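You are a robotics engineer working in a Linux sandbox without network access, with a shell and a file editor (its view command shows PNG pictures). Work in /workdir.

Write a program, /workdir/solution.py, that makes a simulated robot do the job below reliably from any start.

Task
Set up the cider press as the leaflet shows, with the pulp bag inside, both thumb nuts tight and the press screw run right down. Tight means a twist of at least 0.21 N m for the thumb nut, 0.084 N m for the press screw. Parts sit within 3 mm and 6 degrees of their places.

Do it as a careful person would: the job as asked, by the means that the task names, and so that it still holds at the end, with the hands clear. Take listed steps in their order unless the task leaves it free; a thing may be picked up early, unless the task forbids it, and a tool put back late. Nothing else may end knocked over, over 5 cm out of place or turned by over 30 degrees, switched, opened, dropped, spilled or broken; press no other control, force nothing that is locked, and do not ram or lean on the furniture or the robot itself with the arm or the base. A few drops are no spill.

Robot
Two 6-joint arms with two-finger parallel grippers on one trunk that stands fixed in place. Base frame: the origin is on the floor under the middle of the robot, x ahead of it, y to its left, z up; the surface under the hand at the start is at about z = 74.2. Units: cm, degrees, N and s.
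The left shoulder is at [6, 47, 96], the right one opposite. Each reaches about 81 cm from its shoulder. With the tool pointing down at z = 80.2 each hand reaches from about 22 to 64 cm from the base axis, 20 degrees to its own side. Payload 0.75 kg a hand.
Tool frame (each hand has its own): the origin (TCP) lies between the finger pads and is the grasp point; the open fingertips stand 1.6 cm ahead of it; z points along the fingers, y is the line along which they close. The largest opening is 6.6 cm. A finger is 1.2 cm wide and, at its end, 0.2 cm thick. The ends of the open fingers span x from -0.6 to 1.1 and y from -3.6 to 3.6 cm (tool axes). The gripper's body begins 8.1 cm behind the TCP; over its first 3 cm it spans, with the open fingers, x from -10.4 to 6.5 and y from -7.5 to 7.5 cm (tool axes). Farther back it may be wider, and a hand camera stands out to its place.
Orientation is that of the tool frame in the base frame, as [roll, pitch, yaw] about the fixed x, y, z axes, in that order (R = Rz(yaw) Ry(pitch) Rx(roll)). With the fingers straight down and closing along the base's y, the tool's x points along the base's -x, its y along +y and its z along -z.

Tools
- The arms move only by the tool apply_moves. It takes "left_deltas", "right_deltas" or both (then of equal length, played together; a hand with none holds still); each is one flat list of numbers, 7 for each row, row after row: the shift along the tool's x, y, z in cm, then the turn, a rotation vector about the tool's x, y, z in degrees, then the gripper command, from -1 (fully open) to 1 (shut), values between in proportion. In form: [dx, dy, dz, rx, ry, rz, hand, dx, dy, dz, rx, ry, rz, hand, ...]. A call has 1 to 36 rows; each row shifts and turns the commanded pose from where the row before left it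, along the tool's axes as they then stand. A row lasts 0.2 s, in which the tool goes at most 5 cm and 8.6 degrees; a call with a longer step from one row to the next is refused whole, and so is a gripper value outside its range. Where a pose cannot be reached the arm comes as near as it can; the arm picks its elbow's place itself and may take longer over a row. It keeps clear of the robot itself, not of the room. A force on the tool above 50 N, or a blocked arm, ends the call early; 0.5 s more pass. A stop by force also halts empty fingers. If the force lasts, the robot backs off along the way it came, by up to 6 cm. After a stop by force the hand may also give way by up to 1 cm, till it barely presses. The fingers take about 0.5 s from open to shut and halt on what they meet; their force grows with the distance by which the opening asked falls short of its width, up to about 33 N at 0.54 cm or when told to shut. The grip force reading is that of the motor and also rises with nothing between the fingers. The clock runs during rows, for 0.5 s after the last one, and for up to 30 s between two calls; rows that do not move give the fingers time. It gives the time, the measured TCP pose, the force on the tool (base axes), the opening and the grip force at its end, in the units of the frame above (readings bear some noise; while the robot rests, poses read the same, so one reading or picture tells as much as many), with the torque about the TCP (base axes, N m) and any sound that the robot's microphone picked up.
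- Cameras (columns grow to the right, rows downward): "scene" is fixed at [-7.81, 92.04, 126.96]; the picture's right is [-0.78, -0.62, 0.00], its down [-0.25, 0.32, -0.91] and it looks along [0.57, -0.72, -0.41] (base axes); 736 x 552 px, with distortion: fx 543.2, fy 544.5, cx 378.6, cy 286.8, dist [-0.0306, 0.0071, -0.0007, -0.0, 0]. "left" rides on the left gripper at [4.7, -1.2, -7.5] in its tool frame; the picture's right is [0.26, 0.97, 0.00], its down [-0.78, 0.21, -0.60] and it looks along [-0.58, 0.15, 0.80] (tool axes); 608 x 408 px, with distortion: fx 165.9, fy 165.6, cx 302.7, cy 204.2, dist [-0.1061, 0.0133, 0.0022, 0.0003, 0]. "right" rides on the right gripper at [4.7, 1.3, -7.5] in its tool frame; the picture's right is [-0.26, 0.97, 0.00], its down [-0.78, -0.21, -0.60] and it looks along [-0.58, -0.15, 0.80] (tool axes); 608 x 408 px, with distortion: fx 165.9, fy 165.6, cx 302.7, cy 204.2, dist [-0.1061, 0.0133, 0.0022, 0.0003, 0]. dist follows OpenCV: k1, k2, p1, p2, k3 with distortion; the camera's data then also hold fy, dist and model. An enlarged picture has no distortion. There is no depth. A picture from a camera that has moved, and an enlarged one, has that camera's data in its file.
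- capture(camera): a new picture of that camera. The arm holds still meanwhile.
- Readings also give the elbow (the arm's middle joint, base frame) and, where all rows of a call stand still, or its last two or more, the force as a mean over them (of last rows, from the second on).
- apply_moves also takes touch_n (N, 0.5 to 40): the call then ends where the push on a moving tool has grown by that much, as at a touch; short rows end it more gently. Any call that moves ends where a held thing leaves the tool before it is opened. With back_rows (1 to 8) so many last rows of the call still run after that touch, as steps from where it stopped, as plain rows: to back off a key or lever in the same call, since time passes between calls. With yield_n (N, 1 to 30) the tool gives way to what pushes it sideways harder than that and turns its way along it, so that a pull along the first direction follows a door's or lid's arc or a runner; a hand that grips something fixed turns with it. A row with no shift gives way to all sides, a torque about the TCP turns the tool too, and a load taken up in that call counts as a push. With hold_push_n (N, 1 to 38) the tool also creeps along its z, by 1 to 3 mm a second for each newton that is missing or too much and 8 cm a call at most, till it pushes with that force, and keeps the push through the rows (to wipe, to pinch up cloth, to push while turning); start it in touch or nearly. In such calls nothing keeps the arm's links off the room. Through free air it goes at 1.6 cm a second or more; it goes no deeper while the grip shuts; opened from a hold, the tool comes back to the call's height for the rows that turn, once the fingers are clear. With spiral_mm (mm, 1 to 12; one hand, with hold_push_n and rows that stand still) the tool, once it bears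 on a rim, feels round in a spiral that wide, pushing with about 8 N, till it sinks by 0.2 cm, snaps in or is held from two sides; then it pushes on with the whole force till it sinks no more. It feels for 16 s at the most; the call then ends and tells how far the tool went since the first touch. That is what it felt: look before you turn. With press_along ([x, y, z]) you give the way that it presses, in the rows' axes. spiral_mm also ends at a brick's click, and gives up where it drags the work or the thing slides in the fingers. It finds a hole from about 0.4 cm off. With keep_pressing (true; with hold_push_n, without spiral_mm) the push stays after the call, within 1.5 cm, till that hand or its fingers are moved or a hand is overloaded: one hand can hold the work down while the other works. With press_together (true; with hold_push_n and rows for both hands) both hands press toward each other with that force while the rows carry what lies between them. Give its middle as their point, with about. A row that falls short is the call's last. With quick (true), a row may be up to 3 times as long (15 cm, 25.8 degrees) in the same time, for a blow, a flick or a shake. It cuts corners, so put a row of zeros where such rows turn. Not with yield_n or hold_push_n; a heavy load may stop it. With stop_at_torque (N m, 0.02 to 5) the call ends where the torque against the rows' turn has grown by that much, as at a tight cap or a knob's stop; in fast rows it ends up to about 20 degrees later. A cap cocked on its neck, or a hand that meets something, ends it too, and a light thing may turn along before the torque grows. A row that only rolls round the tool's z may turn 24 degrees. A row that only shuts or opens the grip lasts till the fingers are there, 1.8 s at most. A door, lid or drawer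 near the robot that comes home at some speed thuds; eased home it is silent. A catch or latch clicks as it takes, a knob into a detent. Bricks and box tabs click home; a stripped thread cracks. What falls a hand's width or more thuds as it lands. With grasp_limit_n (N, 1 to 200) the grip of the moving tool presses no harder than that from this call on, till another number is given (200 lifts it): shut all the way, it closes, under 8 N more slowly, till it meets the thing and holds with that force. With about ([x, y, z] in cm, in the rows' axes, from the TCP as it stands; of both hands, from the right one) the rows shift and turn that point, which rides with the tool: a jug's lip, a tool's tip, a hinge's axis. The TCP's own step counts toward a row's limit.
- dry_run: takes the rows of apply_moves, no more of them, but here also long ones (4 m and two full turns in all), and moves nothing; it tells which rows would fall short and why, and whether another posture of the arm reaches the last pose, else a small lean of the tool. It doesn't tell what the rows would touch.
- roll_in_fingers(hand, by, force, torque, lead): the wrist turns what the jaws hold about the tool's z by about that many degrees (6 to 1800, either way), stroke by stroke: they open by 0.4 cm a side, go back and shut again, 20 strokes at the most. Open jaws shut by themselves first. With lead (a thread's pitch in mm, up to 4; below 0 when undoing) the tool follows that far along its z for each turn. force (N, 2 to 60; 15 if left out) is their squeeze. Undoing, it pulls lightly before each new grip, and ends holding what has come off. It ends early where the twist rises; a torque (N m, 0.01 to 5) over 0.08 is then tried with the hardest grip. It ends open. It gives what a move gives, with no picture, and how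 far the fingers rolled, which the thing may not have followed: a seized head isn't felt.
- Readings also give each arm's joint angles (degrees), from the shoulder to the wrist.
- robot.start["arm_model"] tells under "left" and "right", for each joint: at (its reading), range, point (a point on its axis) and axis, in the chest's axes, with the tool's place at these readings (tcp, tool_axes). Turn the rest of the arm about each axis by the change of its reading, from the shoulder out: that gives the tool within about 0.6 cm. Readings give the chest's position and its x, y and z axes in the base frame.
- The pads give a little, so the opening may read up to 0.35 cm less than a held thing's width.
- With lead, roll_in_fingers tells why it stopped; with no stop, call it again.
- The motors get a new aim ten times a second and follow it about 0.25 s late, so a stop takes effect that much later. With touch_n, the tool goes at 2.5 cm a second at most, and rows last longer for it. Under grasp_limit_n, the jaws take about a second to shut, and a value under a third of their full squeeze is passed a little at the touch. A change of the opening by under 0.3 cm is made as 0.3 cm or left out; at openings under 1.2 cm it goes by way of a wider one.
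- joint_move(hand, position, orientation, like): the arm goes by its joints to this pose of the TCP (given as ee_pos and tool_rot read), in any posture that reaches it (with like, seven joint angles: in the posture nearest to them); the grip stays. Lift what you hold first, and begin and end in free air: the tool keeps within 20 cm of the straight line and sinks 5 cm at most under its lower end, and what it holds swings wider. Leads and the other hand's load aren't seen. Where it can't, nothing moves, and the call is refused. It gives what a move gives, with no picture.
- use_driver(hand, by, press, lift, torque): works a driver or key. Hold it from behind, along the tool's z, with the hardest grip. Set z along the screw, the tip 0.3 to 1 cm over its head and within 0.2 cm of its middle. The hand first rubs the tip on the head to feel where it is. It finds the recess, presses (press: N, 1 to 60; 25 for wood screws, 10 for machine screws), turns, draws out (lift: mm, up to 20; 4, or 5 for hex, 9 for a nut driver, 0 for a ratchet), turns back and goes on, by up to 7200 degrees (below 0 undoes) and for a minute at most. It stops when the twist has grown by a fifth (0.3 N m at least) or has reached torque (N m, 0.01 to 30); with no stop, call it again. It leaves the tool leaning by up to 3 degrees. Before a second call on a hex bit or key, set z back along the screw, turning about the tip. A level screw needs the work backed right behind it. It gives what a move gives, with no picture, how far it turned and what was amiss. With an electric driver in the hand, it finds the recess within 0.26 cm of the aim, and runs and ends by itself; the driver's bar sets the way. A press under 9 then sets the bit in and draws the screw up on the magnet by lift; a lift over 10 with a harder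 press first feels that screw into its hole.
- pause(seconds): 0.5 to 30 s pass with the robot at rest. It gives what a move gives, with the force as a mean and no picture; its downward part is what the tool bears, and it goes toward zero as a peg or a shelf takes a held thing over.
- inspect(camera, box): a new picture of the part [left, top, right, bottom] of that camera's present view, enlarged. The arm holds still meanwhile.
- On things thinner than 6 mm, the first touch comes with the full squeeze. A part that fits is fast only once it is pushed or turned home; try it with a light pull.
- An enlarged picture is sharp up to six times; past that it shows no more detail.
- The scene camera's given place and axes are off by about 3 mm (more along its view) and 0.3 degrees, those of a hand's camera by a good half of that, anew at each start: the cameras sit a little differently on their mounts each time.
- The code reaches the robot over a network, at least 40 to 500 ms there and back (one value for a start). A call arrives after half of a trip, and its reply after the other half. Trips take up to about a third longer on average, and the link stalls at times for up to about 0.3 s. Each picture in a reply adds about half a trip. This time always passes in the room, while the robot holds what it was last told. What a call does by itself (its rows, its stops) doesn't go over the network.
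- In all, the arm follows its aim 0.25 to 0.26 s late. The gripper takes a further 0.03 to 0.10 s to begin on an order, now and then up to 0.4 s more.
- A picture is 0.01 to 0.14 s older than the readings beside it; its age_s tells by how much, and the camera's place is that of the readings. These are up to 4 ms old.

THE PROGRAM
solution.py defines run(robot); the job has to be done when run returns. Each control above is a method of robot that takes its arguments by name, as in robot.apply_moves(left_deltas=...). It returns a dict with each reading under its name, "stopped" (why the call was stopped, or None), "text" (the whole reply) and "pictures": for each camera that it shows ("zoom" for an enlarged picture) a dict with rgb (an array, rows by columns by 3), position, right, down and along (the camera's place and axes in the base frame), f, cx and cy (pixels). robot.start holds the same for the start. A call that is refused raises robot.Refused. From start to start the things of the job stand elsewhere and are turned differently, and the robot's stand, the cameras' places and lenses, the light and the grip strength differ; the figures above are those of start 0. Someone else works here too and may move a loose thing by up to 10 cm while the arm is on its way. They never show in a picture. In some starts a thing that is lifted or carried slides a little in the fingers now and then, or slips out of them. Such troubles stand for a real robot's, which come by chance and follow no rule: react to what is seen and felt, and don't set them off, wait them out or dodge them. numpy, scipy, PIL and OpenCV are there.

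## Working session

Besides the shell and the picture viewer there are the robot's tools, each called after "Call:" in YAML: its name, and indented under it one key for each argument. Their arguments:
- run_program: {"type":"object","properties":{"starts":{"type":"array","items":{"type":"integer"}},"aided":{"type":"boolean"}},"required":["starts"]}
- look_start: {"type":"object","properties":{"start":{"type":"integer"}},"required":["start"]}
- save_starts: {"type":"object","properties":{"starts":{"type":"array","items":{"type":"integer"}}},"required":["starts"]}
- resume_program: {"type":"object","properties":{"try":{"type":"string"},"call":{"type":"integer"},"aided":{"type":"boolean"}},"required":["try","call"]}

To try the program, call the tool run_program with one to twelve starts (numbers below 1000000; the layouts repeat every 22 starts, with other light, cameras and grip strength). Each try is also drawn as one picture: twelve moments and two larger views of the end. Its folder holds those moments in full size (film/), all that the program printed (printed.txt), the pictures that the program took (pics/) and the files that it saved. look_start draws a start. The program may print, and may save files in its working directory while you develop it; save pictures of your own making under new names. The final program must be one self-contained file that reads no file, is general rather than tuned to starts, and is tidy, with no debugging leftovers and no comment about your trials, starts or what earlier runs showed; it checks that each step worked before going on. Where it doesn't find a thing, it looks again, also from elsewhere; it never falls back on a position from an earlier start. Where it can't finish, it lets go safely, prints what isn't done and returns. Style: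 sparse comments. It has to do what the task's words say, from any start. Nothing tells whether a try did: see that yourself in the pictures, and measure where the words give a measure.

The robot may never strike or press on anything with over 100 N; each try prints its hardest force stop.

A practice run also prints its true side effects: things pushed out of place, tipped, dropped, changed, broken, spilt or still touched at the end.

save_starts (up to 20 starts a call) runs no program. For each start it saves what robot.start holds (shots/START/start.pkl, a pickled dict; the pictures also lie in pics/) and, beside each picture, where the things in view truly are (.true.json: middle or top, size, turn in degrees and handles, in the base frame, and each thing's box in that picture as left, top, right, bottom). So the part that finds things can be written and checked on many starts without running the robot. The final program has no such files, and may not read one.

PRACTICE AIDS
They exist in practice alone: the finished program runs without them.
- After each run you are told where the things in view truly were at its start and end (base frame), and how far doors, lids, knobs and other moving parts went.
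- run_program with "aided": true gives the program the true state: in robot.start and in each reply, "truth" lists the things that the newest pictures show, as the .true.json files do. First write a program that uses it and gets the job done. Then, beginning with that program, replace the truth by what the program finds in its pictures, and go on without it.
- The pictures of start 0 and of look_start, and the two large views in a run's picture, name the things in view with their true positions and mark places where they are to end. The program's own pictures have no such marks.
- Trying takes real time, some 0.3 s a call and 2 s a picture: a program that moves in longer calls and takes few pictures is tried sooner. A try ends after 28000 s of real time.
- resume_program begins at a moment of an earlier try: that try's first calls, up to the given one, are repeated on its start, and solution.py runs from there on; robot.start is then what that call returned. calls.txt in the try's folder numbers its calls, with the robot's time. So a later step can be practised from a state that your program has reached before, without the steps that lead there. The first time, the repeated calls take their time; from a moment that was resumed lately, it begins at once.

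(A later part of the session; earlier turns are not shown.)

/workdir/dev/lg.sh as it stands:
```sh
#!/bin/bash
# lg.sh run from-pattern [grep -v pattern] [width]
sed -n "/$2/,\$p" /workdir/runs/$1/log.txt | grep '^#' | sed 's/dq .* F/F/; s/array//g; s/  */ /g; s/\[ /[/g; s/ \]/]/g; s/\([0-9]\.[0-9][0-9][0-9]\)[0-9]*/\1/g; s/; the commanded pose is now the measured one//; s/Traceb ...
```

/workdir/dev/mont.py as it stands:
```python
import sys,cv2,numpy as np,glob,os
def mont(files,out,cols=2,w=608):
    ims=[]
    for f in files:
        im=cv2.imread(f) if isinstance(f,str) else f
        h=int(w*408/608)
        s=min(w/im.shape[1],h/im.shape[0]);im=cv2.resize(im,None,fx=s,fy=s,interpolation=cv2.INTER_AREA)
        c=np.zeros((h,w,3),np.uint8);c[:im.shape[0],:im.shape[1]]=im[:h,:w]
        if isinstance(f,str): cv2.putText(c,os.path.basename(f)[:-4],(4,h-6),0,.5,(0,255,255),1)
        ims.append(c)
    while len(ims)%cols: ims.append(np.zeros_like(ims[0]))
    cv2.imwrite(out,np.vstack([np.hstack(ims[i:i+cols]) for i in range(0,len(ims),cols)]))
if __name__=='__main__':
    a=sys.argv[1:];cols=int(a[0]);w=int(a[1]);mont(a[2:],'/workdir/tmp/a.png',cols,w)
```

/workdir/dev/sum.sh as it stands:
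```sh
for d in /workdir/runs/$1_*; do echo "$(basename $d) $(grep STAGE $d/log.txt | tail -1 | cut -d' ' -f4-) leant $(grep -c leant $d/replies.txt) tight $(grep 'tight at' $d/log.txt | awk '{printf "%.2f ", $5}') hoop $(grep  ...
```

Call:
run_program:
  starts: [136,137,138,139,140,141,142,143,144,145,147,148]
  aided: true

```text
start 136: the program ran to its end; ended at 2228 s after 1121 calls; force stops 0; side effects: none; picture: runs/048_start136/film.png
truly, at the start (base frame, cm): press base middle [46.7, -2.8, 84.7], turned -91.0 degrees; oak stave middle [26.7, -26.7, 82.0], turned -85.0 degrees; oak stave middle [27.2, -32.4, 82.0], turned -85.0 degrees; oak stave middle [27.7, -38.1, 82.0], turned -85.0 degrees; oak stave middle [28.2, -43.8, 82.0], turned -85.0 degrees; oak stave middle [28.6, -49.5, 82.0], turned -85.0 degrees; oak stave middle [34.9, -26.0, 82.0], turned -85.0 degrees; oak stave middle [35.3, -31.7, 82.0], turned -85.0 degrees; oak stave middle [35.8, -37.4, 82.0], turned -85.0 degrees; oak stave middle [36.3, -43.1, 82.0], turned -85.0 degrees; oak stave middle [36.8, -48.8, 82.0], turned -85.0 degrees; top hoop middle [46.6, 34.9, 75.8], turned 5.0 degrees; pulp bag middle [59.6, 17.7, 81.1], turned -82.0 degrees; pressing plate middle [45.3, 19.5, 76.3], turned -93.0 degrees; crossbeam middle [33.2, 30.6, 75.8], turned 85.0 degrees; thumb nut middle [31.0, 4.8, 75.5], turned -114.0 degrees
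truly, at the end (base frame, cm): press base middle [34.3, 13.1, 84.7], turned -108.0 degrees; oak stave middle [29.7, 11.1, 83.6], turned -72.0 degrees; oak stave middle [31.7, 17.5, 83.6], turned 36.0 degrees; oak stave middle [38.3, 17.4, 83.6], turned -36.0 degrees; oak stave middle [40.4, 11.1, 83.6], turned -108.0 degrees; oak stave middle [35.1, 7.3, 83.6], turned 0.0 degrees; oak stave middle [31.8, 8.4, 83.6], turned -36.0 degrees; oak stave middle [29.7, 14.6, 83.6], turned 72.0 degrees; oak stave middle [35.0, 18.5, 83.6], turned 0.0 degrees; oak stave middle [40.4, 14.6, 83.6], turned -74.0 degrees; oak stave middle [38.3, 8.3, 83.6], turned -144.0 degrees; top hoop middle [35.1, 12.9, 89.1], turned -21.0 degrees; pulp bag middle [35.3, 13.0, 83.8], turned -118.0 degrees; pressing plate middle [35.1, 12.9, 89.5], turned -117.0 degrees; crossbeam middle [35.1, 12.9, 92.6], turned -108.0 degrees; thumb nut middle [31.4, 1.7, 93.9], turned -128.0 degrees

start 137: the program ran to its end; ended at 1835 s after 1027 calls; force stops 0; side effects: none; picture: runs/048_start137/film.png
truly, at the start (base frame, cm): press base middle [42.0, 2.3, 83.1], turned -95.0 degrees; oak stave middle [26.6, -23.2, 80.4], turned -77.0 degrees; oak stave middle [27.9, -28.6, 80.4], turned -77.0 degrees; oak stave middle [29.1, -34.0, 80.4], turned -77.0 degrees; oak stave middle [30.4, -39.4, 80.4], turned -77.0 degrees; oak stave middle [31.6, -44.7, 80.4], turned -77.0 degrees; oak stave middle [34.3, -21.4, 80.4], turned -77.0 degrees; oak stave middle [35.6, -26.8, 80.4], turned -77.0 degrees; oak stave middle [36.8, -32.2, 80.4], turned -77.0 degrees; oak stave middle [38.1, -37.6, 80.4], turned -77.0 degrees; oak stave middle [39.3, -42.9, 80.4], turned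 -77.0 degrees; top hoop middle [44.8, 45.0, 74.4], turned -153.0 degrees; pulp bag middle [54.1, 25.1, 79.6], turned -54.0 degrees; pressing plate middle [39.8, 23.9, 74.9], turned -113.0 degrees; crossbeam middle [28.0, 36.8, 74.4], turned 92.0 degrees; thumb nut middle [27.8, 9.9, 74.2], turned -16.0 degrees
truly, at the end (base frame, cm): press base middle [35.6, 11.5, 83.1], turned -107.0 degrees; oak stave middle [41.4, 13.1, 82.0], turned -70.0 degrees; oak stave middle [39.6, 7.0, 82.0], turned -142.0 degrees; oak stave middle [33.2, 6.8, 82.0], turned 145.0 degrees; oak stave middle [31.1, 12.8, 82.0], turned 73.0 degrees; oak stave middle [36.2, 16.7, 82.0], turned 1.0 degrees; oak stave middle [39.4, 15.7, 82.0], turned -35.0 degrees; oak stave middle [41.5, 9.7, 82.0], turned -107.0 degrees; oak stave middle [36.5, 5.8, 82.0], turned -179.0 degrees; oak stave middle [31.2, 9.4, 82.0], turned -71.0 degrees; oak stave middle [33.1, 15.6, 82.0], turned 37.0 degrees; top hoop middle [36.2, 11.2, 87.3], turned 159.0 degrees; pulp bag middle [36.4, 11.1, 82.1], turned -80.0 degrees; pressing plate middle [36.4, 11.3, 87.7], turned -58.0 degrees; crossbeam middle [36.4, 11.2, 90.6], turned -107.0 degrees; thumb nut middle [39.6, 22.1, 91.9], turned 54.0 degrees

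start 138: the program ran to its end; ended at 1822 s after 1021 calls; force stops 0; side effects: cp stand was pushed out of place; picture: runs/048_start138/film.png
truly, at the start (base frame, cm): press base middle [51.4, 2.2, 82.7], turned -104.0 degrees; oak stave middle [35.1, -22.6, 80.1], turned -97.0 degrees; oak stave middle [34.4, -27.8, 80.1], turned -97.0 degrees; oak stave middle [33.7, -33.0, 80.1], turned -97.0 degrees; oak stave middle [33.0, -38.1, 80.1], turned -97.0 degrees; oak stave middle [32.4, -43.3, 80.1], turned -97.0 degrees; oak stave middle [42.5, -23.6, 80.1], turned -97.0 degrees; oak stave middle [41.8, -28.8, 80.1], turned -97.0 degrees; oak stave middle [41.1, -33.9, 80.1], turned -97.0 degrees; oak stave middle [40.4, -39.1, 80.1], turned -97.0 degrees; oak stave middle [39.8, -44.3, 80.1], turned -97.0 degrees; top hoop middle [54.2, 41.3, 74.5], turned 59.0 degrees; pulp bag middle [56.0, 26.7, 79.3], turned -90.0 degrees; pressing plate middle [38.8, 37.8, 74.9], turned 94.0 degrees; crossbeam middle [28.5, 31.8, 74.5], turned -86.0 degrees; thumb nut middle [34.3, 13.6, 74.3], turned -140.0 degrees
truly, at the end (base frame, cm): press base middle [40.1, 11.3, 82.7], turned -125.0 degrees; oak stave middle [35.5, 10.8, 81.6], turned 91.0 degrees; oak stave middle [39.0, 15.7, 81.6], turned 19.0 degrees; oak stave middle [44.8, 13.9, 81.6], turned -53.0 degrees; oak stave middle [44.9, 7.9, 81.6], turned -125.0 degrees; oak stave middle [39.2, 6.0, 81.6], turned -17.0 degrees; oak stave middle [36.6, 7.7, 81.6], turned -53.0 degrees; oak stave middle [36.5, 13.8, 81.6], turned 55.0 degrees; oak stave middle [42.2, 15.8, 81.6], turned -16.0 degrees; oak stave middle [45.8, 10.9, 81.6], turned -89.0 degrees; oak stave middle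 [42.4, 6.0, 81.6], turned -161.0 degrees; top hoop middle [40.6, 10.9, 86.6], turned 13.0 degrees; pulp bag middle [40.8, 10.7, 81.8], turned -112.0 degrees; pressing plate middle [40.6, 10.8, 87.0], turned 68.0 degrees; crossbeam middle [40.8, 10.9, 89.8], turned -125.0 degrees; thumb nut middle [46.8, 19.7, 91.1], turned -104.0 degrees

start 139: the program ran to its end; ended at 2500 s after 1242 calls; force stops 1, the hardest at 50 N; side effects: none; picture: runs/048_start139/film.png
truly, at the start (base frame, cm): press base middle [46.3, -2.0, 82.9], turned -87.0 degrees; oak stave middle [30.8, -21.7, 80.4], turned -92.0 degrees; oak stave middle [30.6, -26.9, 80.4], turned -92.0 degrees; oak stave middle [30.4, -32.2, 80.4], turned -92.0 degrees; oak stave middle [30.3, -37.4, 80.4], turned -92.0 degrees; oak stave middle [30.1, -42.6, 80.4], turned -92.0 degrees; oak stave middle [38.3, -22.0, 80.4], turned -92.0 degrees; oak stave middle [38.1, -27.2, 80.4], turned -92.0 degrees; oak stave middle [37.9, -32.4, 80.4], turned -92.0 degrees; oak stave middle [37.7, -37.6, 80.4], turned -92.0 degrees; oak stave middle [37.5, -42.9, 80.4], turned -92.0 degrees; top hoop middle [52.3, 40.2, 74.7], turned 111.0 degrees; pulp bag middle [62.6, 18.9, 79.6], turned -89.0 degrees; pressing plate middle [49.2, 23.7, 75.2], turned -44.0 degrees; crossbeam middle [31.6, 18.4, 74.7], turned 92.0 degrees; thumb nut middle [30.0, -3.3, 74.5], turned -147.0 degrees
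truly, at the end (base frame, cm): press base middle [31.8, 10.6, 82.9], turned -94.0 degrees; oak stave middle [28.2, 7.9, 81.9], turned -59.0 degrees; oak stave middle [31.4, 15.5, 81.9], turned 15.0 degrees; oak stave middle [34.5, 15.4, 81.9], turned 157.0 degrees; oak stave middle [37.7, 10.2, 81.9], turned -94.0 degrees; oak stave middle [33.7, 5.7, 81.9], turned -166.0 degrees; oak stave middle [30.7, 5.8, 81.9], turned -23.0 degrees; oak stave middle [28.7, 13.9, 81.9], turned -129.0 degrees; oak stave middle [30.7, 11.0, 78.2], turned 87.0 degrees; oak stave middle [36.9, 13.2, 81.9], turned -58.0 degrees; oak stave middle [36.4, 7.3, 81.9], turned -130.0 degrees; top hoop middle [32.7, 10.7, 86.9], turned 78.0 degrees; pulp bag middle [44.0, 17.7, 77.9], turned -131.0 degrees; pressing plate middle [50.0, 25.0, 75.2], turned -50.0 degrees; crossbeam middle [46.9, 52.1, 74.7], turned -178.0 degrees; thumb nut middle [42.1, 37.2, 74.5], turned -106.0 degrees
the nut slipped from the left hand.
the beam slipped from the left hand.
the stave slipped from the right hand.
no clear way for the right arm.
the rack is not where it was.
the stave is not where it was.
the right hand met something.
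the stave is not where it was.
the rack is not where it was.
the right hand met something.
the bag is not where it was.
the bag does not go in.
the bag does not go in.
the bag is not in its seat.
the bag is not in its seat.
the bag does not go in.
the bag slipped from the left hand.
the bag is not where it was.
FAILED bag

start 140: the program ran to its end; ended at 1918 s after 1128 calls; force stops 0; side effects: none; picture: runs/048_start140/film.png
truly, at the start (base frame, cm): press base middle [60.0, 6.8, 84.0], turned 91.0 degrees; oak stave middle [35.1, -13.8, 81.3], turned -81.0 degrees; oak stave middle [36.0, -19.5, 81.3], turned -81.0 degrees; oak stave middle [36.9, -25.2, 81.3], turned -81.0 degrees; oak stave middle [37.8, -30.8, 81.3], turned -81.0 degrees; oak stave middle [38.7, -36.5, 81.3], turned -81.0 degrees; oak stave middle [43.1, -12.5, 81.3], turned -81.0 degrees; oak stave middle [44.0, -18.2, 81.3], turned -81.0 degrees; oak stave middle [44.9, -23.9, 81.3], turned -81.0 degrees; oak stave middle [45.9, -29.5, 81.3], turned -81.0 degrees; oak stave middle [46.8, -35.2, 81.3], turned -81.0 degrees; top hoop middle [56.5, 47.1, 75.1], turned 155.0 degrees; pulp bag middle [59.3, 29.3, 80.4], turned -88.0 degrees; pressing plate middle [34.4, 20.5, 75.6], turned 131.0 degrees; crossbeam middle [34.5, 45.2, 75.1], turned -79.0 degrees; thumb nut middle [43.8, 9.4, 74.8], turned 12.0 degrees
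truly, at the end (base frame, cm): press base middle [37.6, 13.1, 84.0], turned 76.0 degrees; oak stave middle [31.6, 11.3, 82.9], turned -68.0 degrees; oak stave middle [33.3, 17.6, 82.9], turned 41.0 degrees; oak stave middle [39.8, 18.1, 82.9], turned -32.0 degrees; oak stave middle [42.2, 11.9, 82.9], turned -104.0 degrees; oak stave middle [37.2, 7.7, 82.9], turned -176.0 degrees; oak stave middle [33.8, 8.6, 82.9], turned -32.0 degrees; oak stave middle [31.4, 14.7, 82.9], turned 76.0 degrees; oak stave middle [36.4, 19.0, 82.9], turned 3.0 degrees; oak stave middle [42.0, 15.4, 82.9], turned -68.0 degrees; oak stave middle [40.4, 9.0, 82.9], turned -140.0 degrees; top hoop middle [36.9, 13.4, 88.4], turned 112.0 degrees; pulp bag middle [36.9, 13.2, 83.1], turned -111.0 degrees; pressing plate middle [36.8, 13.3, 88.9], turned 122.0 degrees; crossbeam middle [36.9, 13.4, 91.9], turned -104.0 degrees; thumb nut middle [33.9, 1.9, 93.3], turned -165.0 degrees
the nut slipped from the left hand.

start 141: the program ran to its end; ended at 1859 s after 1061 calls; force stops 0; side effects: none; picture: runs/048_start141/film.png
truly, at the start (base frame, cm): press base middle [49.8, -1.4, 82.5], turned 92.0 degrees; oak stave middle [36.8, -26.0, 79.9], turned -100.0 degrees; oak stave middle [35.9, -31.2, 79.9], turned -100.0 degrees; oak stave middle [35.0, -36.5, 79.9], turned -100.0 degrees; oak stave middle [34.0, -41.7, 79.9], turned -100.0 degrees; oak stave middle [33.1, -46.9, 79.9], turned -100.0 degrees; oak stave middle [44.3, -27.4, 79.9], turned -100.0 degrees; oak stave middle [43.3, -32.6, 79.9], turned -100.0 degrees; oak stave middle [42.4, -37.8, 79.9], turned -100.0 degrees; oak stave middle [41.4, -43.0, 79.9], turned -100.0 degrees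; oak stave middle [40.5, -48.2, 79.9], turned -100.0 degrees; top hoop middle [56.1, 41.0, 74.2], turned 13.0 degrees; pulp bag middle [55.5, 21.8, 79.1], turned -63.0 degrees; pressing plate middle [43.1, 24.7, 74.6], turned 96.0 degrees; crossbeam middle [29.9, 30.6, 74.2], turned -104.0 degrees; thumb nut middle [43.7, 15.2, 74.0], turned -44.0 degrees
truly, at the end (base frame, cm): press base middle [38.0, 11.5, 82.5], turned 74.0 degrees; oak stave middle [32.4, 10.0, 81.4], turned -70.0 degrees; oak stave middle [34.1, 15.8, 81.4], turned 37.0 degrees; oak stave middle [40.2, 16.0, 81.4], turned -34.0 degrees; oak stave middle [42.3, 10.3, 81.4], turned -106.0 degrees; oak stave middle [37.4, 6.5, 81.4], turned -178.0 degrees; oak stave middle [34.3, 7.4, 81.4], turned 146.0 degrees; oak stave middle [32.3, 13.2, 81.4], turned 74.0 degrees; oak stave middle [37.1, 16.9, 81.4], turned 3.0 degrees; oak stave middle [42.2, 13.5, 81.4], turned -70.0 degrees; oak stave middle [40.4, 7.6, 81.4], turned -142.0 degrees; top hoop middle [37.3, 11.7, 86.5], turned -26.0 degrees; pulp bag middle [37.4, 11.7, 81.6], turned -85.0 degrees; pressing plate middle [37.3, 11.8, 86.9], turned 94.0 degrees; crossbeam middle [37.3, 11.6, 89.7], turned -106.0 degrees; thumb nut middle [34.2, 1.3, 90.9], turned -53.0 degrees

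start 142: the program ran to its end; ended at 2853 s after 1512 calls; force stops 0; side effects: none; picture: runs/048_start142/film.png
truly, at the start (base frame, cm): press base middle [54.9, 0.9, 83.4], turned -91.0 degrees; oak stave middle [30.0, -15.3, 80.7], turned -89.0 degrees; oak stave middle [30.1, -21.1, 80.7], turned -89.0 degrees; oak stave middle [30.3, -26.8, 80.7], turned -89.0 degrees; oak stave middle [30.4, -32.5, 80.7], turned -89.0 degrees; oak stave middle [30.5, -38.2, 80.7], turned -89.0 degrees; oak stave middle [38.2, -15.2, 80.7], turned -89.0 degrees; oak stave middle [38.3, -20.9, 80.7], turned -89.0 degrees; oak stave middle [38.4, -26.6, 80.7], turned -89.0 degrees; oak stave middle [38.5, -32.3, 80.7], turned -89.0 degrees; oak stave middle [38.7, -38.0, 80.7], turned -89.0 degrees; top hoop middle [48.7, 46.5, 74.5], turned 175.0 degrees; pulp bag middle [61.6, 22.1, 79.8], turned 105.0 degrees; pressing plate middle [42.1, 25.7, 74.9], turned -18.0 degrees; crossbeam middle [27.3, 18.3, 74.5], turned -95.0 degrees; thumb nut middle [35.4, 11.8, 74.2], turned 174.0 degrees
truly, at the end (base frame, cm): press base middle [39.2, 16.2, 83.4], turned -98.0 degrees; oak stave middle [35.0, 13.4, 82.3], turned -62.0 degrees; oak stave middle [35.9, 20.0, 82.3], turned 46.0 degrees; oak stave middle [42.5, 21.1, 82.3], turned -26.0 degrees; oak stave middle [45.5, 15.2, 82.3], turned -98.0 degrees; oak stave middle [40.9, 10.6, 82.3], turned -171.0 degrees; oak stave middle [37.5, 11.0, 82.3], turned -26.0 degrees; oak stave middle [34.4, 16.9, 82.3], turned 83.0 degrees; oak stave middle [39.0, 21.6, 82.3], turned 10.0 degrees; oak stave middle [45.0, 18.7, 82.3], turned -62.0 degrees; oak stave middle [44.0, 12.1, 82.3], turned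 -135.0 degrees; top hoop middle [40.0, 16.2, 87.8], turned 128.0 degrees; pulp bag middle [40.0, 15.9, 82.4], turned 107.0 degrees; pressing plate middle [40.0, 16.1, 88.2], turned -19.0 degrees; crossbeam middle [40.0, 16.0, 91.2], turned -98.0 degrees; thumb nut middle [41.6, 27.7, 92.6], turned -64.0 degrees
the nut slipped from the left hand.
the stave slipped from the right hand.
the hoop is not in its seat.
the hoop is not in its seat.
the plate slipped from the left hand.
the beam is not where it was.

start 143: the program ran to its end; ended at 1920 s after 1115 calls; force stops 0; side effects: none; picture: runs/048_start143/film.png
truly, at the start (base frame, cm): press base middle [51.3, 2.8, 83.5], turned -82.0 degrees; oak stave middle [31.8, -19.9, 80.9], turned -82.0 degrees; oak stave middle [32.5, -25.3, 80.9], turned -82.0 degrees; oak stave middle [33.2, -30.7, 80.9], turned -82.0 degrees; oak stave middle [33.9, -36.1, 80.9], turned -82.0 degrees; oak stave middle [34.7, -41.4, 80.9], turned -82.0 degrees; oak stave middle [39.5, -18.9, 80.9], turned -82.0 degrees; oak stave middle [40.2, -24.3, 80.9], turned -82.0 degrees; oak stave middle [40.9, -29.7, 80.9], turned -82.0 degrees; oak stave middle [41.6, -35.0, 80.9], turned -82.0 degrees; oak stave middle [42.4, -40.4, 80.9], turned -82.0 degrees; top hoop middle [52.8, 41.9, 75.0], turned 38.0 degrees; pulp bag middle [56.8, 25.1, 80.1], turned 139.0 degrees; pressing plate middle [31.7, 15.5, 75.5], turned -14.0 degrees; crossbeam middle [36.6, 46.7, 75.0], turned 87.0 degrees; thumb nut middle [29.3, -0.3, 74.8], turned -78.0 degrees
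truly, at the end (base frame, cm): press base middle [35.6, 14.2, 83.5], turned -89.0 degrees; oak stave middle [32.2, 11.0, 82.5], turned -53.0 degrees; oak stave middle [32.1, 17.3, 82.5], turned 55.0 degrees; oak stave middle [38.0, 19.3, 82.5], turned -17.0 degrees; oak stave middle [41.7, 14.3, 82.5], turned -89.0 degrees; oak stave middle [38.2, 9.2, 82.5], turned -161.0 degrees; oak stave middle [34.8, 9.1, 82.5], turned 163.0 degrees; oak stave middle [31.1, 14.2, 82.5], turned 91.0 degrees; oak stave middle [34.7, 19.2, 82.5], turned 17.0 degrees; oak stave middle [40.7, 17.4, 82.5], turned -54.0 degrees; oak stave middle [40.8, 11.2, 82.5], turned -125.0 degrees; top hoop middle [36.4, 14.2, 87.7], turned -11.0 degrees; pulp bag middle [36.2, 14.3, 82.6], turned 110.0 degrees; pressing plate middle [36.4, 14.2, 88.1], turned 2.0 degrees; crossbeam middle [36.5, 14.2, 91.0], turned -89.0 degrees; thumb nut middle [36.6, 3.0, 92.3], turned -158.0 degrees

start 144: the program ran to its end; ended at 2012 s after 1142 calls; force stops 0; side effects: none; picture: runs/048_start144/film.png
truly, at the start (base frame, cm): press base middle [47.8, 4.0, 83.0], turned -90.0 degrees; oak stave middle [33.2, -23.4, 80.3], turned -96.0 degrees; oak stave middle [32.6, -28.9, 80.3], turned -96.0 degrees; oak stave middle [32.1, -34.4, 80.3], turned -96.0 degrees; oak stave middle [31.5, -39.9, 80.3], turned -96.0 degrees; oak stave middle [31.0, -45.4, 80.3], turned -96.0 degrees; oak stave middle [41.0, -24.2, 80.3], turned -96.0 degrees; oak stave middle [40.5, -29.7, 80.3], turned -96.0 degrees; oak stave middle [39.9, -35.2, 80.3], turned -96.0 degrees; oak stave middle [39.4, -40.7, 80.3], turned -96.0 degrees; oak stave middle [38.9, -46.1, 80.3], turned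 -96.0 degrees; top hoop middle [45.9, 50.3, 74.3], turned -69.0 degrees; pulp bag middle [56.6, 30.2, 79.5], turned -19.0 degrees; pressing plate middle [41.1, 26.4, 74.8], turned -100.0 degrees; crossbeam middle [28.9, 34.5, 74.3], turned 98.0 degrees; thumb nut middle [33.0, 6.6, 74.1], turned 16.0 degrees
truly, at the end (base frame, cm): press base middle [42.4, 14.0, 83.0], turned -109.0 degrees; oak stave middle [48.4, 15.3, 81.9], turned -73.0 degrees; oak stave middle [46.3, 9.3, 81.9], turned -145.0 degrees; oak stave middle [39.9, 9.4, 81.9], turned -37.0 degrees; oak stave middle [38.1, 15.5, 81.9], turned 71.0 degrees; oak stave middle [43.3, 19.2, 81.9], turned -1.0 degrees; oak stave middle [46.5, 18.1, 81.9], turned -37.0 degrees; oak stave middle [48.3, 11.9, 81.9], turned -109.0 degrees; oak stave middle [43.1, 8.5, 81.9], turned 178.0 degrees; oak stave middle [38.0, 12.2, 81.9], turned -73.0 degrees; oak stave middle [40.1, 18.2, 81.9], turned 34.0 degrees; top hoop middle [43.1, 13.8, 87.2], turned -119.0 degrees; pulp bag middle [43.4, 13.6, 82.0], turned -48.0 degrees; pressing plate middle [43.1, 13.8, 87.6], turned -164.0 degrees; crossbeam middle [43.3, 13.7, 90.5], turned 71.0 degrees; thumb nut middle [47.0, 24.4, 91.8], turned 102.0 degrees
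the stave slipped from the right hand.
the bag is not where it was.

start 145: the program ran to its end; ended at 1953 s after 1084 calls; force stops 0; side effects: none; picture: runs/048_start145/film.png
truly, at the start (base frame, cm): press base middle [50.3, 21.5, 84.7], turned -177.0 degrees; oak stave middle [29.3, 3.1, 81.9], turned -93.0 degrees; oak stave middle [28.9, -2.7, 81.9], turned -93.0 degrees; oak stave middle [28.6, -8.5, 81.9], turned -93.0 degrees; oak stave middle [28.3, -14.3, 81.9], turned -93.0 degrees; oak stave middle [28.0, -20.1, 81.9], turned -93.0 degrees; oak stave middle [37.5, 2.6, 81.9], turned -93.0 degrees; oak stave middle [37.2, -3.2, 81.9], turned -93.0 degrees; oak stave middle [36.9, -9.0, 81.9], turned -93.0 degrees; oak stave middle [36.5, -14.7, 81.9], turned -93.0 degrees; oak stave middle [36.2, -20.5, 81.9], turned -93.0 degrees; top hoop middle [51.9, 66.7, 75.7], turned -51.0 degrees; pulp bag middle [53.5, 42.5, 81.1], turned -119.0 degrees; pressing plate middle [38.2, 42.2, 76.1], turned -53.0 degrees; crossbeam middle [24.3, 45.6, 75.7], turned -102.0 degrees; thumb nut middle [29.3, 25.9, 75.4], turned 46.0 degrees
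truly, at the end (base frame, cm): press base middle [43.3, 23.8, 84.7], turned -169.0 degrees; oak stave middle [47.6, 19.1, 83.6], turned -133.0 degrees; oak stave middle [41.0, 17.8, 83.6], turned -25.0 degrees; oak stave middle [37.8, 23.7, 83.6], turned -97.0 degrees; oak stave middle [42.4, 28.6, 83.6], turned 11.0 degrees; oak stave middle [48.4, 25.7, 83.6], turned -61.0 degrees; oak stave middle [49.1, 22.2, 83.6], turned -97.0 degrees; oak stave middle [44.6, 17.4, 83.6], turned 11.0 degrees; oak stave middle [38.5, 20.2, 83.6], turned 119.0 degrees; oak stave middle [39.3, 26.8, 83.6], turned 47.0 degrees; oak stave middle [45.9, 28.1, 83.6], turned -25.0 degrees; top hoop middle [43.4, 23.0, 89.1], turned -95.0 degrees; pulp bag middle [43.5, 22.9, 83.7], turned -148.0 degrees; pressing plate middle [43.5, 22.9, 89.6], turned -82.0 degrees; crossbeam middle [43.6, 23.0, 92.6], turned -169.0 degrees; thumb nut middle [55.1, 25.2, 94.0], turned -57.0 degrees
no clear way for the left arm.
the nut slipped from the left hand.
the right arm was stopped.
the screw sits badly in the right hand.
the screw sits badly in the right hand.
the screw sits badly in the right hand.
the screw slipped from the right hand.

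start 147: the program ran to its end; ended at 1823 s after 1060 calls; force stops 0; side effects: none; picture: runs/048_start147/film.png
truly, at the start (base frame, cm): press base middle [45.5, 11.9, 84.2], turned -93.0 degrees; oak stave middle [28.1, -5.3, 81.6], turned -95.0 degrees; oak stave middle [27.6, -10.6, 81.6], turned -95.0 degrees; oak stave middle [27.1, -15.9, 81.6], turned -95.0 degrees; oak stave middle [26.6, -21.2, 81.6], turned -95.0 degrees; oak stave middle [26.1, -26.5, 81.6], turned -95.0 degrees; oak stave middle [35.7, -6.0, 81.6], turned -95.0 degrees; oak stave middle [35.2, -11.3, 81.6], turned -95.0 degrees; oak stave middle [34.7, -16.6, 81.6], turned -95.0 degrees; oak stave middle [34.2, -21.9, 81.6], turned -95.0 degrees; oak stave middle [33.7, -27.2, 81.6], turned -95.0 degrees; top hoop middle [53.2, 47.4, 75.9], turned 25.0 degrees; pulp bag middle [49.8, 31.8, 80.8], turned -77.0 degrees; pressing plate middle [35.5, 45.4, 76.3], turned 64.0 degrees; crossbeam middle [24.3, 37.5, 75.9], turned -85.0 degrees; thumb nut middle [24.3, 13.6, 75.6], turned -75.0 degrees
truly, at the end (base frame, cm): press base middle [37.8, 15.7, 84.2], turned -93.0 degrees; oak stave middle [34.2, 12.7, 83.1], turned -57.0 degrees; oak stave middle [34.5, 18.9, 83.1], turned 51.0 degrees; oak stave middle [40.4, 20.6, 83.1], turned -21.0 degrees; oak stave middle [43.8, 15.4, 83.1], turned -93.0 degrees; oak stave middle [40.0, 10.6, 83.1], turned -164.0 degrees; oak stave middle [36.7, 10.7, 83.1], turned -21.0 degrees; oak stave middle [33.3, 15.9, 83.1], turned 87.0 degrees; oak stave middle [37.2, 20.7, 83.1], turned 16.0 degrees; oak stave middle [43.0, 18.5, 83.1], turned -57.0 degrees; oak stave middle [42.6, 12.4, 83.1], turned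 -129.0 degrees; top hoop middle [38.6, 15.6, 88.2], turned -8.0 degrees; pulp bag middle [38.6, 15.5, 83.3], turned -109.0 degrees; pressing plate middle [38.6, 15.6, 88.7], turned 35.0 degrees; crossbeam middle [38.7, 15.7, 91.5], turned -93.0 degrees; thumb nut middle [39.1, 26.6, 92.8], turned -96.0 degrees
the nut slipped from the left hand.

start 148: the program ran to its end; ended at 1831 s after 985 calls; force stops 0; side effects: none; picture: runs/048_start148/film.png
truly, at the start (base frame, cm): press base middle [59.8, 15.1, 83.3], turned 168.0 degrees; oak stave middle [29.9, 2.5, 80.6], turned -83.0 degrees; oak stave middle [30.6, -3.2, 80.6], turned -83.0 degrees; oak stave middle [31.2, -8.9, 80.6], turned -83.0 degrees; oak stave middle [31.9, -14.5, 80.6], turned -83.0 degrees; oak stave middle [32.6, -20.2, 80.6], turned -83.0 degrees; oak stave middle [38.0, 3.4, 80.6], turned -83.0 degrees; oak stave middle [38.7, -2.3, 80.6], turned -83.0 degrees; oak stave middle [39.3, -7.9, 80.6], turned -83.0 degrees; oak stave middle [40.0, -13.6, 80.6], turned -83.0 degrees; oak stave middle [40.7, -19.2, 80.6], turned -83.0 degrees; top hoop middle [48.4, 66.7, 74.4], turned -74.0 degrees; pulp bag middle [54.2, 45.8, 79.7], turned -111.0 degrees; pressing plate middle [41.7, 46.2, 74.9], turned 180.0 degrees; crossbeam middle [29.3, 49.1, 74.4], turned -99.0 degrees; thumb nut middle [25.6, 20.3, 74.2], turned -160.0 degrees
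truly, at the end (base frame, cm): press base middle [44.9, 23.1, 83.3], turned -158.0 degrees; oak stave middle [40.5, 25.3, 82.2], turned 58.0 degrees; oak stave middle [46.6, 27.8, 82.2], turned -14.0 degrees; oak stave middle [50.8, 22.7, 82.2], turned -86.0 degrees; oak stave middle [47.2, 17.2, 82.2], turned -158.0 degrees; oak stave middle [40.9, 18.8, 82.2], turned -50.0 degrees; oak stave middle [39.6, 22.0, 82.2], turned -86.0 degrees; oak stave middle [43.1, 27.6, 82.2], turned 22.0 degrees; oak stave middle [49.5, 25.9, 82.2], turned -50.0 degrees; oak stave middle [49.9, 19.4, 82.2], turned -122.0 degrees; oak stave middle [43.8, 17.0, 82.2], turned 167.0 degrees; top hoop middle [45.2, 22.4, 87.7], turned -133.0 degrees; pulp bag middle [45.2, 22.4, 82.4], turned -150.0 degrees; pressing plate middle [45.2, 22.3, 88.1], turned 142.0 degrees; crossbeam middle [45.1, 22.3, 91.1], turned 22.0 degrees; thumb nut middle [56.1, 26.7, 92.5], turned 175.0 degrees
the nut is not where it was.
```

View /workdir/runs/048_start138/film.png

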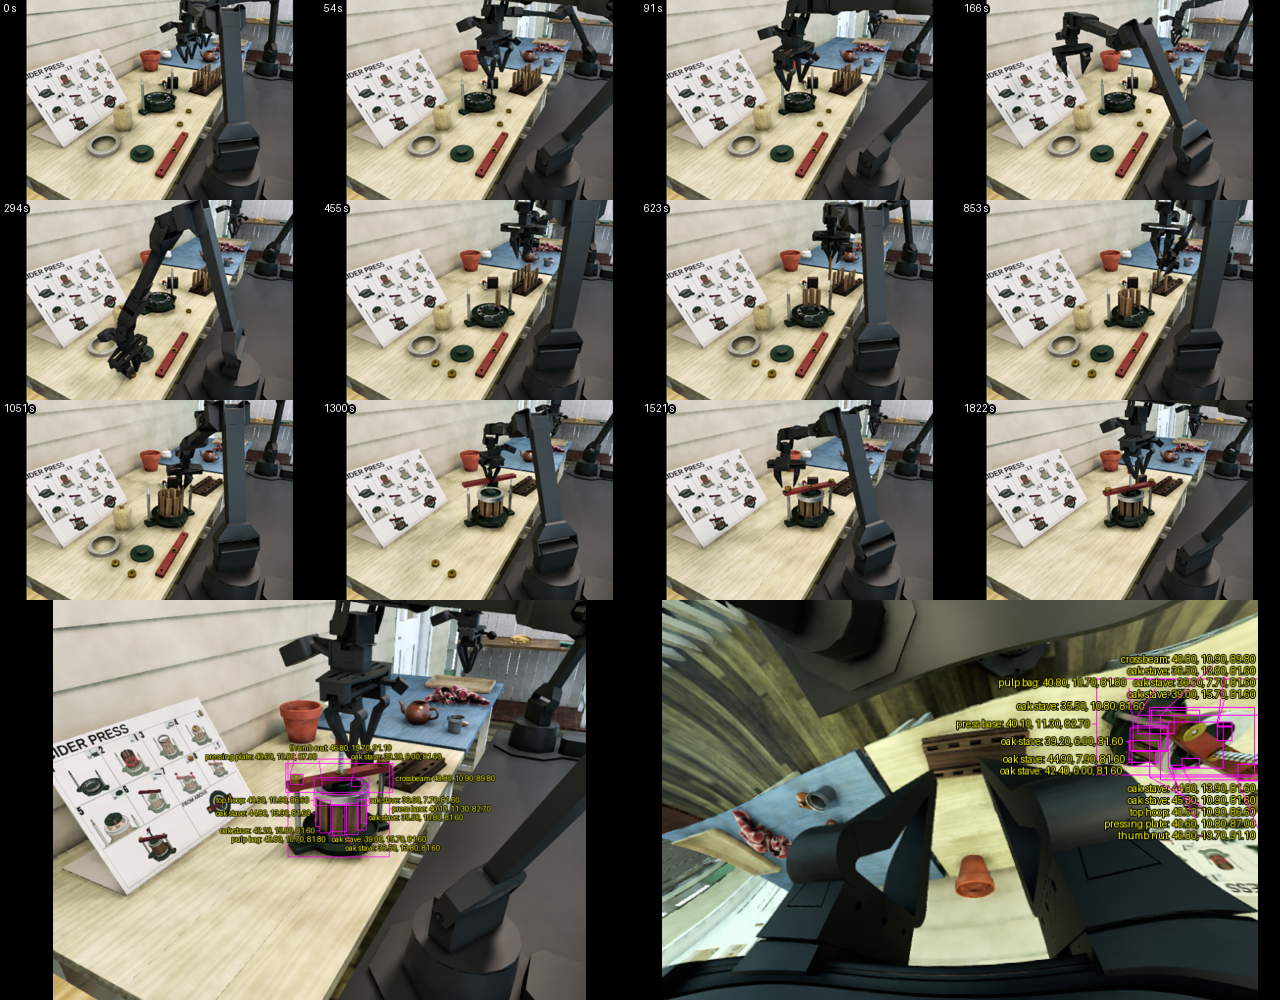

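```bash
cd /workdir; cp -r src bak/src_048; bash dev/sum.sh 048; grep "holder" runs/048_start138/log.txt | cut -c1-150 | head; bash dev/lg.sh 048_start138 'STAGE nut1' 'close_in' 190 | head -40
```

```text
048_start136 end True cpu 188 leant 0 tight -0.05 0.12 0.11  hoop 5 plate 1 tows 1 probes -0.11 0.21 0.36 0.34 -0.04 0.25 0.36 0.40 0.04 0.04 0.20 0.19 
048_start137 end True cpu 125 leant 0 tight 0.15 0.15 0.26  hoop 6 plate 1 tows 1 probes 0.03 0.29 0.33 0.34 0.15 0.38 0.44 0.05 0.07 0.26 0.35 
048_start138 end True cpu 183 leant 0 tight 0.10 0.00 0.21  hoop 5 plate 1 tows 1 probes 0.31 0.31 0.39 0.41 -0.09 0.17 0.42 0.46 0.11 0.06 0.24 0.36 
048_start139 bag False cpu 384 leant 0 tight  hoop 6 plate 0 tows 2 probes 
048_start140 end True cpu 189 leant 0 tight 0.11 -0.09 0.01  hoop 7 plate 1 tows 1 probes -0.04 0.28 0.38 0.39 -0.17 0.12 0.42 0.54 0.11 0.07 0.24 0.35 
048_start141 end True cpu 140 leant 0 tight 0.16 -0.06 0.23  hoop 5 plate 1 tows 1 probes 0.28 0.33 0.36 0.38 0.11 0.34 0.34 0.09 0.11 0.25 0.25 
048_start142 end True cpu 217 leant 0 tight 0.16 -0.02 0.19  hoop 25 plate 1 tows 1 probes 0.33 0.31 0.44 0.37 0.32 0.30 0.34 0.36 0.13 0.08 0.26 0.28 
048_start143 end True cpu 171 leant 0 tight 0.14 -0.20 -0.07  hoop 7 plate 1 tows 1 probes 0.25 0.32 0.33 0.35 0.05 0.28 0.38 0.35 0.13 0.15 0.18 0.25 
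048_start144 end True cpu 177 leant 0 tight 0.17 0.05 0.12  hoop 5 plate 1 tows 1 probes 0.27 0.27 0.35 0.37 0.30 0.32 0.36 0.37 0.09 0.04 0.25 0.29 
048_start145 end True cpu 214 leant 0 tight 0.09 0.05 0.01  hoop 4 plate 1 tows 1 probes 0.23 0.32 0.35 0.38 0.10 0.27 0.37 0.33 0.09 0.08 0.18 0.29 
048_start147 end True cpu 156 leant 0 tight 0.15 -0.01 0.22  hoop 6 plate 1 tows 2 probes -0.08 0.19 0.41 0.43 0.36 0.30 0.37 0.37 0.11 0.12 0.30 0.33 
048_start148 end True cpu 142 leant 0 tight 0.14 0.17 0.10  hoop 4 plate 1 tows 1 probes 0.06 0.32 0.36 0.35 0.06 0.36 0.40 0.10 0.05 0.33 0.40 
#96 t207 candidate holder 0.8367821574211121
#98 t210   ob 57 r f472 holder 0.31 [0. 0. 0. 0. 0. 0.]
#98 t210   ob 58 r f472 holder 0.40 [ 0.84 -0.59  0.56  0.74 -0.34  3.77]
#98 t210   ob 59 r f472 holder 0.31 [0. 0. 0. 0. 0. 0.]
#98 t210   ob 60 r f472 holder 0.24 [0. 0. 0. 0. 0. 0.]
#98 t210   ob 61 r f472 holder 0.30 [0. 0. 0. 0. 0. 0.]
#98 t210 confirm holder [ 56.16 -23.46  73.92] 0.4010152284263959 0.3474758565425873
#98 t210 candidate holder 0.8328484892845154
#101 t219   ob 62 l f447 holder 0.24 [0. 0. 0. 0. 0. 0.]
#101 t219   ob 63 l f447 holder 0.22 [0. 0. 0. 0. 0. 0.]
#904 t1629 STAGE nut1 True cpu 177
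#904 t1629 fetch screw right -2.177 False
#905 t1634 mv l 16 [25.86 15.84 107.64] err [-0.14 -0.17 0.22] F [2. -3. 1.] 
#905 t1634 pick right screw [-3.05 0.45 0.04] tilt 41.009 cant 28.000 cost 7.022 -2.177
#906 t1639 mv r 20 [60.08 -25.68 80.53] err [-0.13 0.07 -0.75] F [1. -0. 0.] 
#907 t1639 ob 387 r f623 screw 0.87 [-0.1 0.38 0.12 0.54 0.96 -0.61]
#908 t1640 mv r 4 [59.85 -25.55 78.88] err [-0.29 -0.16 -0.34] F [-3. -0. 1.] 
#909 t1642 mv r 3 [60.4 -25.29 78.85] err [0.26 0.11 0.23] F [-2. -1. 1.] 
#910 t1643 mv r 2 [60.23 -25.33 78.6] err [0.09 0.07 -0.02] F [0. -1. 0.] 
#911 t1643 ob 388 r f622 screw 0.90 [-0. -0. 0.03 -0.06 0.21 -0.11]
#912 t1645 mv r 4 [60.28 -25.44 76.96] err [0.13 -0.03 -0.09] F [-3. -0. 1.] 
#913 t1646 mv r 3 [60.21 -25.49 76.44] err [0.06 -0.07 -0.01] F [1. 1. 1.] 
#914 t1648 grip screw 0.76 0.770
#915 t1650 mv r 6 [59.96 -24.31 79.04] err [-0.21 -0.21 -0.75] F [2. -1. -4.] 
#916 t1654 mv r 17 [67.45 -20.47 93.96] err [-0.17 -0.03 -0.66] F [3. 2. -3.] 
#918 t1659 mv r 14 [37.19 -0.42 102.2] err [-0.1 -0.25 -1.43] F [3. 2. -3.] 
#918 t1659 mv r 31 [37.19 -0.42 102.2] err [-0.1 -0.25 -1.43] F [3. 2. -3.] 
#919 t1662 mv l 10 [34.94 4.3 107.31] err [0.22 0.02 -0.33] F [-3. 3. -1.] 
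#920 t1662 ob 389 l f505 screw 0.95 [0.08 -0.01 0.06 3.87 -1.95 -1.8]
#921 t1664 mv l 5 [34.9 3.13 105.19] err [0.12 -0.1 -0.01] F [-2. 4. -2.] 
#922 t1666 mv l 3 [34.73 3.18 104.58] err [-0.05 -0.04 -0.02] F [3. -4. 2.] 
#923 t1666 ob 390 l f454 screw 0.97 [0.03 -0.06 -0.05 -0.95 -1.32 0.13]
#924 t1667 mv l 4 [34.92 2.69 102.75] err [-0.01 0.07 0.16] F [3. -3. 1.] 
#925 t1669 mv l 3 [34.84 2.65 102.04] err [-0.09 0.02 0.04] F [3. -4. 2.] 
#926 t1670 grip screw 2.52 2.582
#928 t1672 mv r 5 [38.26 -6.77 105.34] err [0.02 0.18 0.57] F [2. 1. -0.] 
#929 t1674 mv r 6 [38.25 -16.72 105.53] err [-0.01 0.06 0.19] F [3. 2. -1.] 
#930 t1679 mv r 17 [52.71 -23.51 116.83] err [0.08 -0.08 -0.4] F [2. 2. -1.] 
#932 t1684 mv r 18 [25.91 -35.16 107.33] err [-0.09 -0.16 -0.11] F [1. 2. 1.] 
#932 t1684 mv r 35 [25.91 -35.16 107.33] err [-0.09 -0.16 -0.11] F [1. 2. 1.] 
#932 t1684 goal screw -1.097
#933 t1692 mv l 32 [40.56 10.99 102.32] err [0.12 0.03 -0.35] F [4. -4. -0.] 
#934 t1692 ob 391 l f397 screw 0.94 [0.02 -0.01 -0.03 0.08 -0.2 0.52] base 0.90 [-0.01 0.01 -0.04 -0.04 -0. -0.] TE[-0.35 0.17 -0.24] tilt 0/0 beam 1.00 [-0.01 0.02 -0.04 -0.05 -0.04 -0.] TE
#935 t1693 mv l 2 [40.4 10.98 102.29] err [-0.01 -0.03 -0.09] F [2. -0. -2.] 
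#936 t1695 mv l 3 [40.4 10.89 101.83] err [-0.01 -0.12 0.05] F [4. -5. -0.] 
#937 t1695 ob 392 l f395 screw 0.94 [-0. 0. -0. 0.01 -0.03 0.06] base 0.91 [-0.01 -0.02 -0.01 -0.03 0.01 0.] TE[-0.35 0.18 -0.25] tilt 0/0 beam 0.96 [-0.01 -0.01 -0.01 -0.04 -0.03 -0.] TE[-0
#938 t1696 mv l 2 [40.32 10.96 101.59] err [-0.09 -0.05 -0.09] F [5. -4. 0.] 
#939 t1698 mv l 3 [40.41 11.05 101.29] err [0. 0.04 0.22] F [3. -4. -1.] 
#940 t1699 mv l 2 [40.44 11.02 100.86] err [0.03 0.01 -0.21] F [4. -4. -1.] 
#941 t1700 mv l 5 [40.45 11.02 99.98] err [0.04 0.01 0.2] F [6. -6. 0.] 
```

```bash
cd /workdir; ls runs/048_start138/ob | grep -E "^0(09[3-8]|907|911).*jpg" | tr '\n' ' '; grep "holder" runs/048_start138/log.txt | grep -v " ob " | cut -c1-170; python3 dev/mont.py 2 800 runs/048_start138/ob/0098_058.jpg runs/048_start138/ob/0096_056.jpg runs/048_start138/ob/0907_387.jpg runs/048_start138/film/00_0s.png; grep -n "def holder_solids" -A4 src/d_parts.py
```

```text
0093_051.jpg 0096_052.jpg 0096_053.jpg 0096_054.jpg 0096_055.jpg 0096_056.jpg 0098_057.jpg 0098_058.jpg 0098_059.jpg 0098_060.jpg 0098_061.jpg 0907_387.jpg 0911_388.jpg #96 t207 candidate holder 0.8367821574211121
#98 t210 confirm holder [ 56.16 -23.46  73.92] 0.4010152284263959 0.3474758565425873
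#98 t210 candidate holder 0.8328484892845154
#101 t219 confirm holder [70.47 38.8  73.51] 0.23626373626373626 0.07577383518218994
#101 t219 candidate holder 0.7660090327262878
#103 t222 confirm holder [71.14 18.14 73.51] 0.3583815028901734 0.008096640929579735
#103 t222 candidate holder 0.7060822248458862
#105 t226 confirm holder [67.14 39.14 73.51] 0.29064039408866993 0.05866958200931549
#105 t226 candidate holder 0.6722385883331299
#107 t229 confirm holder [73.47 21.47 73.51] 0.16568047337278108 0.014051622711122036
#114 t255 trial holder [ 55.63 -22.54  77.45] [ 1.   -0.02  0.01] [[0.95, 0.96, 0.65, 0.94], [0.57, 0.63, 0.21, 0.57]]
#114 t255 trial holder [ 55.64 -22.56  77.42] [ 1.   -0.02  0.01] [[0.94, 0.95, 0.64, 0.94], [0.57, 0.58, 0.19, 0.55]]
#114 t255 trial holder [ 55.61 -22.6   77.44] [ 1.   -0.02  0.01] [[0.94, 0.96, 0.69, 0.93], [0.58, 0.61, 0.18, 0.55]]
#114 t255 trial holder [ 55.58 -22.61  77.48] [ 1.   -0.02  0.  ] [[0.94, 0.96, 0.65, 0.93], [0.56, 0.63, 0.21, 0.57]]
#114 t255 trial holder [ 55.64 -22.46  77.2 ] [0.01 1.   0.01] [[0.81, 0.79, 0.61, 0.86], [0.56, 0.65, 0.22, 0.58]]
#114 t255 trial holder [ 56.27 -23.22  75.11] [ 0.   -0.01  1.  ] [[0.37, 0.53, 0.55, 0.32], [0.37, 0.35, 0.23, 0.36]]
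#114 t255 trial holder [ 53.91 -23.19  75.18] [0. 0. 1.] [[0.14, 0.21, 0.31, 0.14], [0.21, 0.3, 0.12, 0.2]]
#114 t255 trial holder [ 56.29 -23.22  75.14] [ 0.01 -0.    1.  ] [[0.37, 0.51, 0.49, 0.33], [0.38, 0.35, 0.23, 0.36]]
#114 t255 search holder 2.145752251964196 [ 55.61 -22.6   77.44] [ 1.   -0.02  0.01]
#114 t255 found holder 
78:def holder_solids():
79-    return [block(3.21, 3.21, 0, 3.73, RACK, holes=[Rod(0.71, 3.6, 3.731, HOLE)])]
80-
81-
82-def finger_solids(opening):
```

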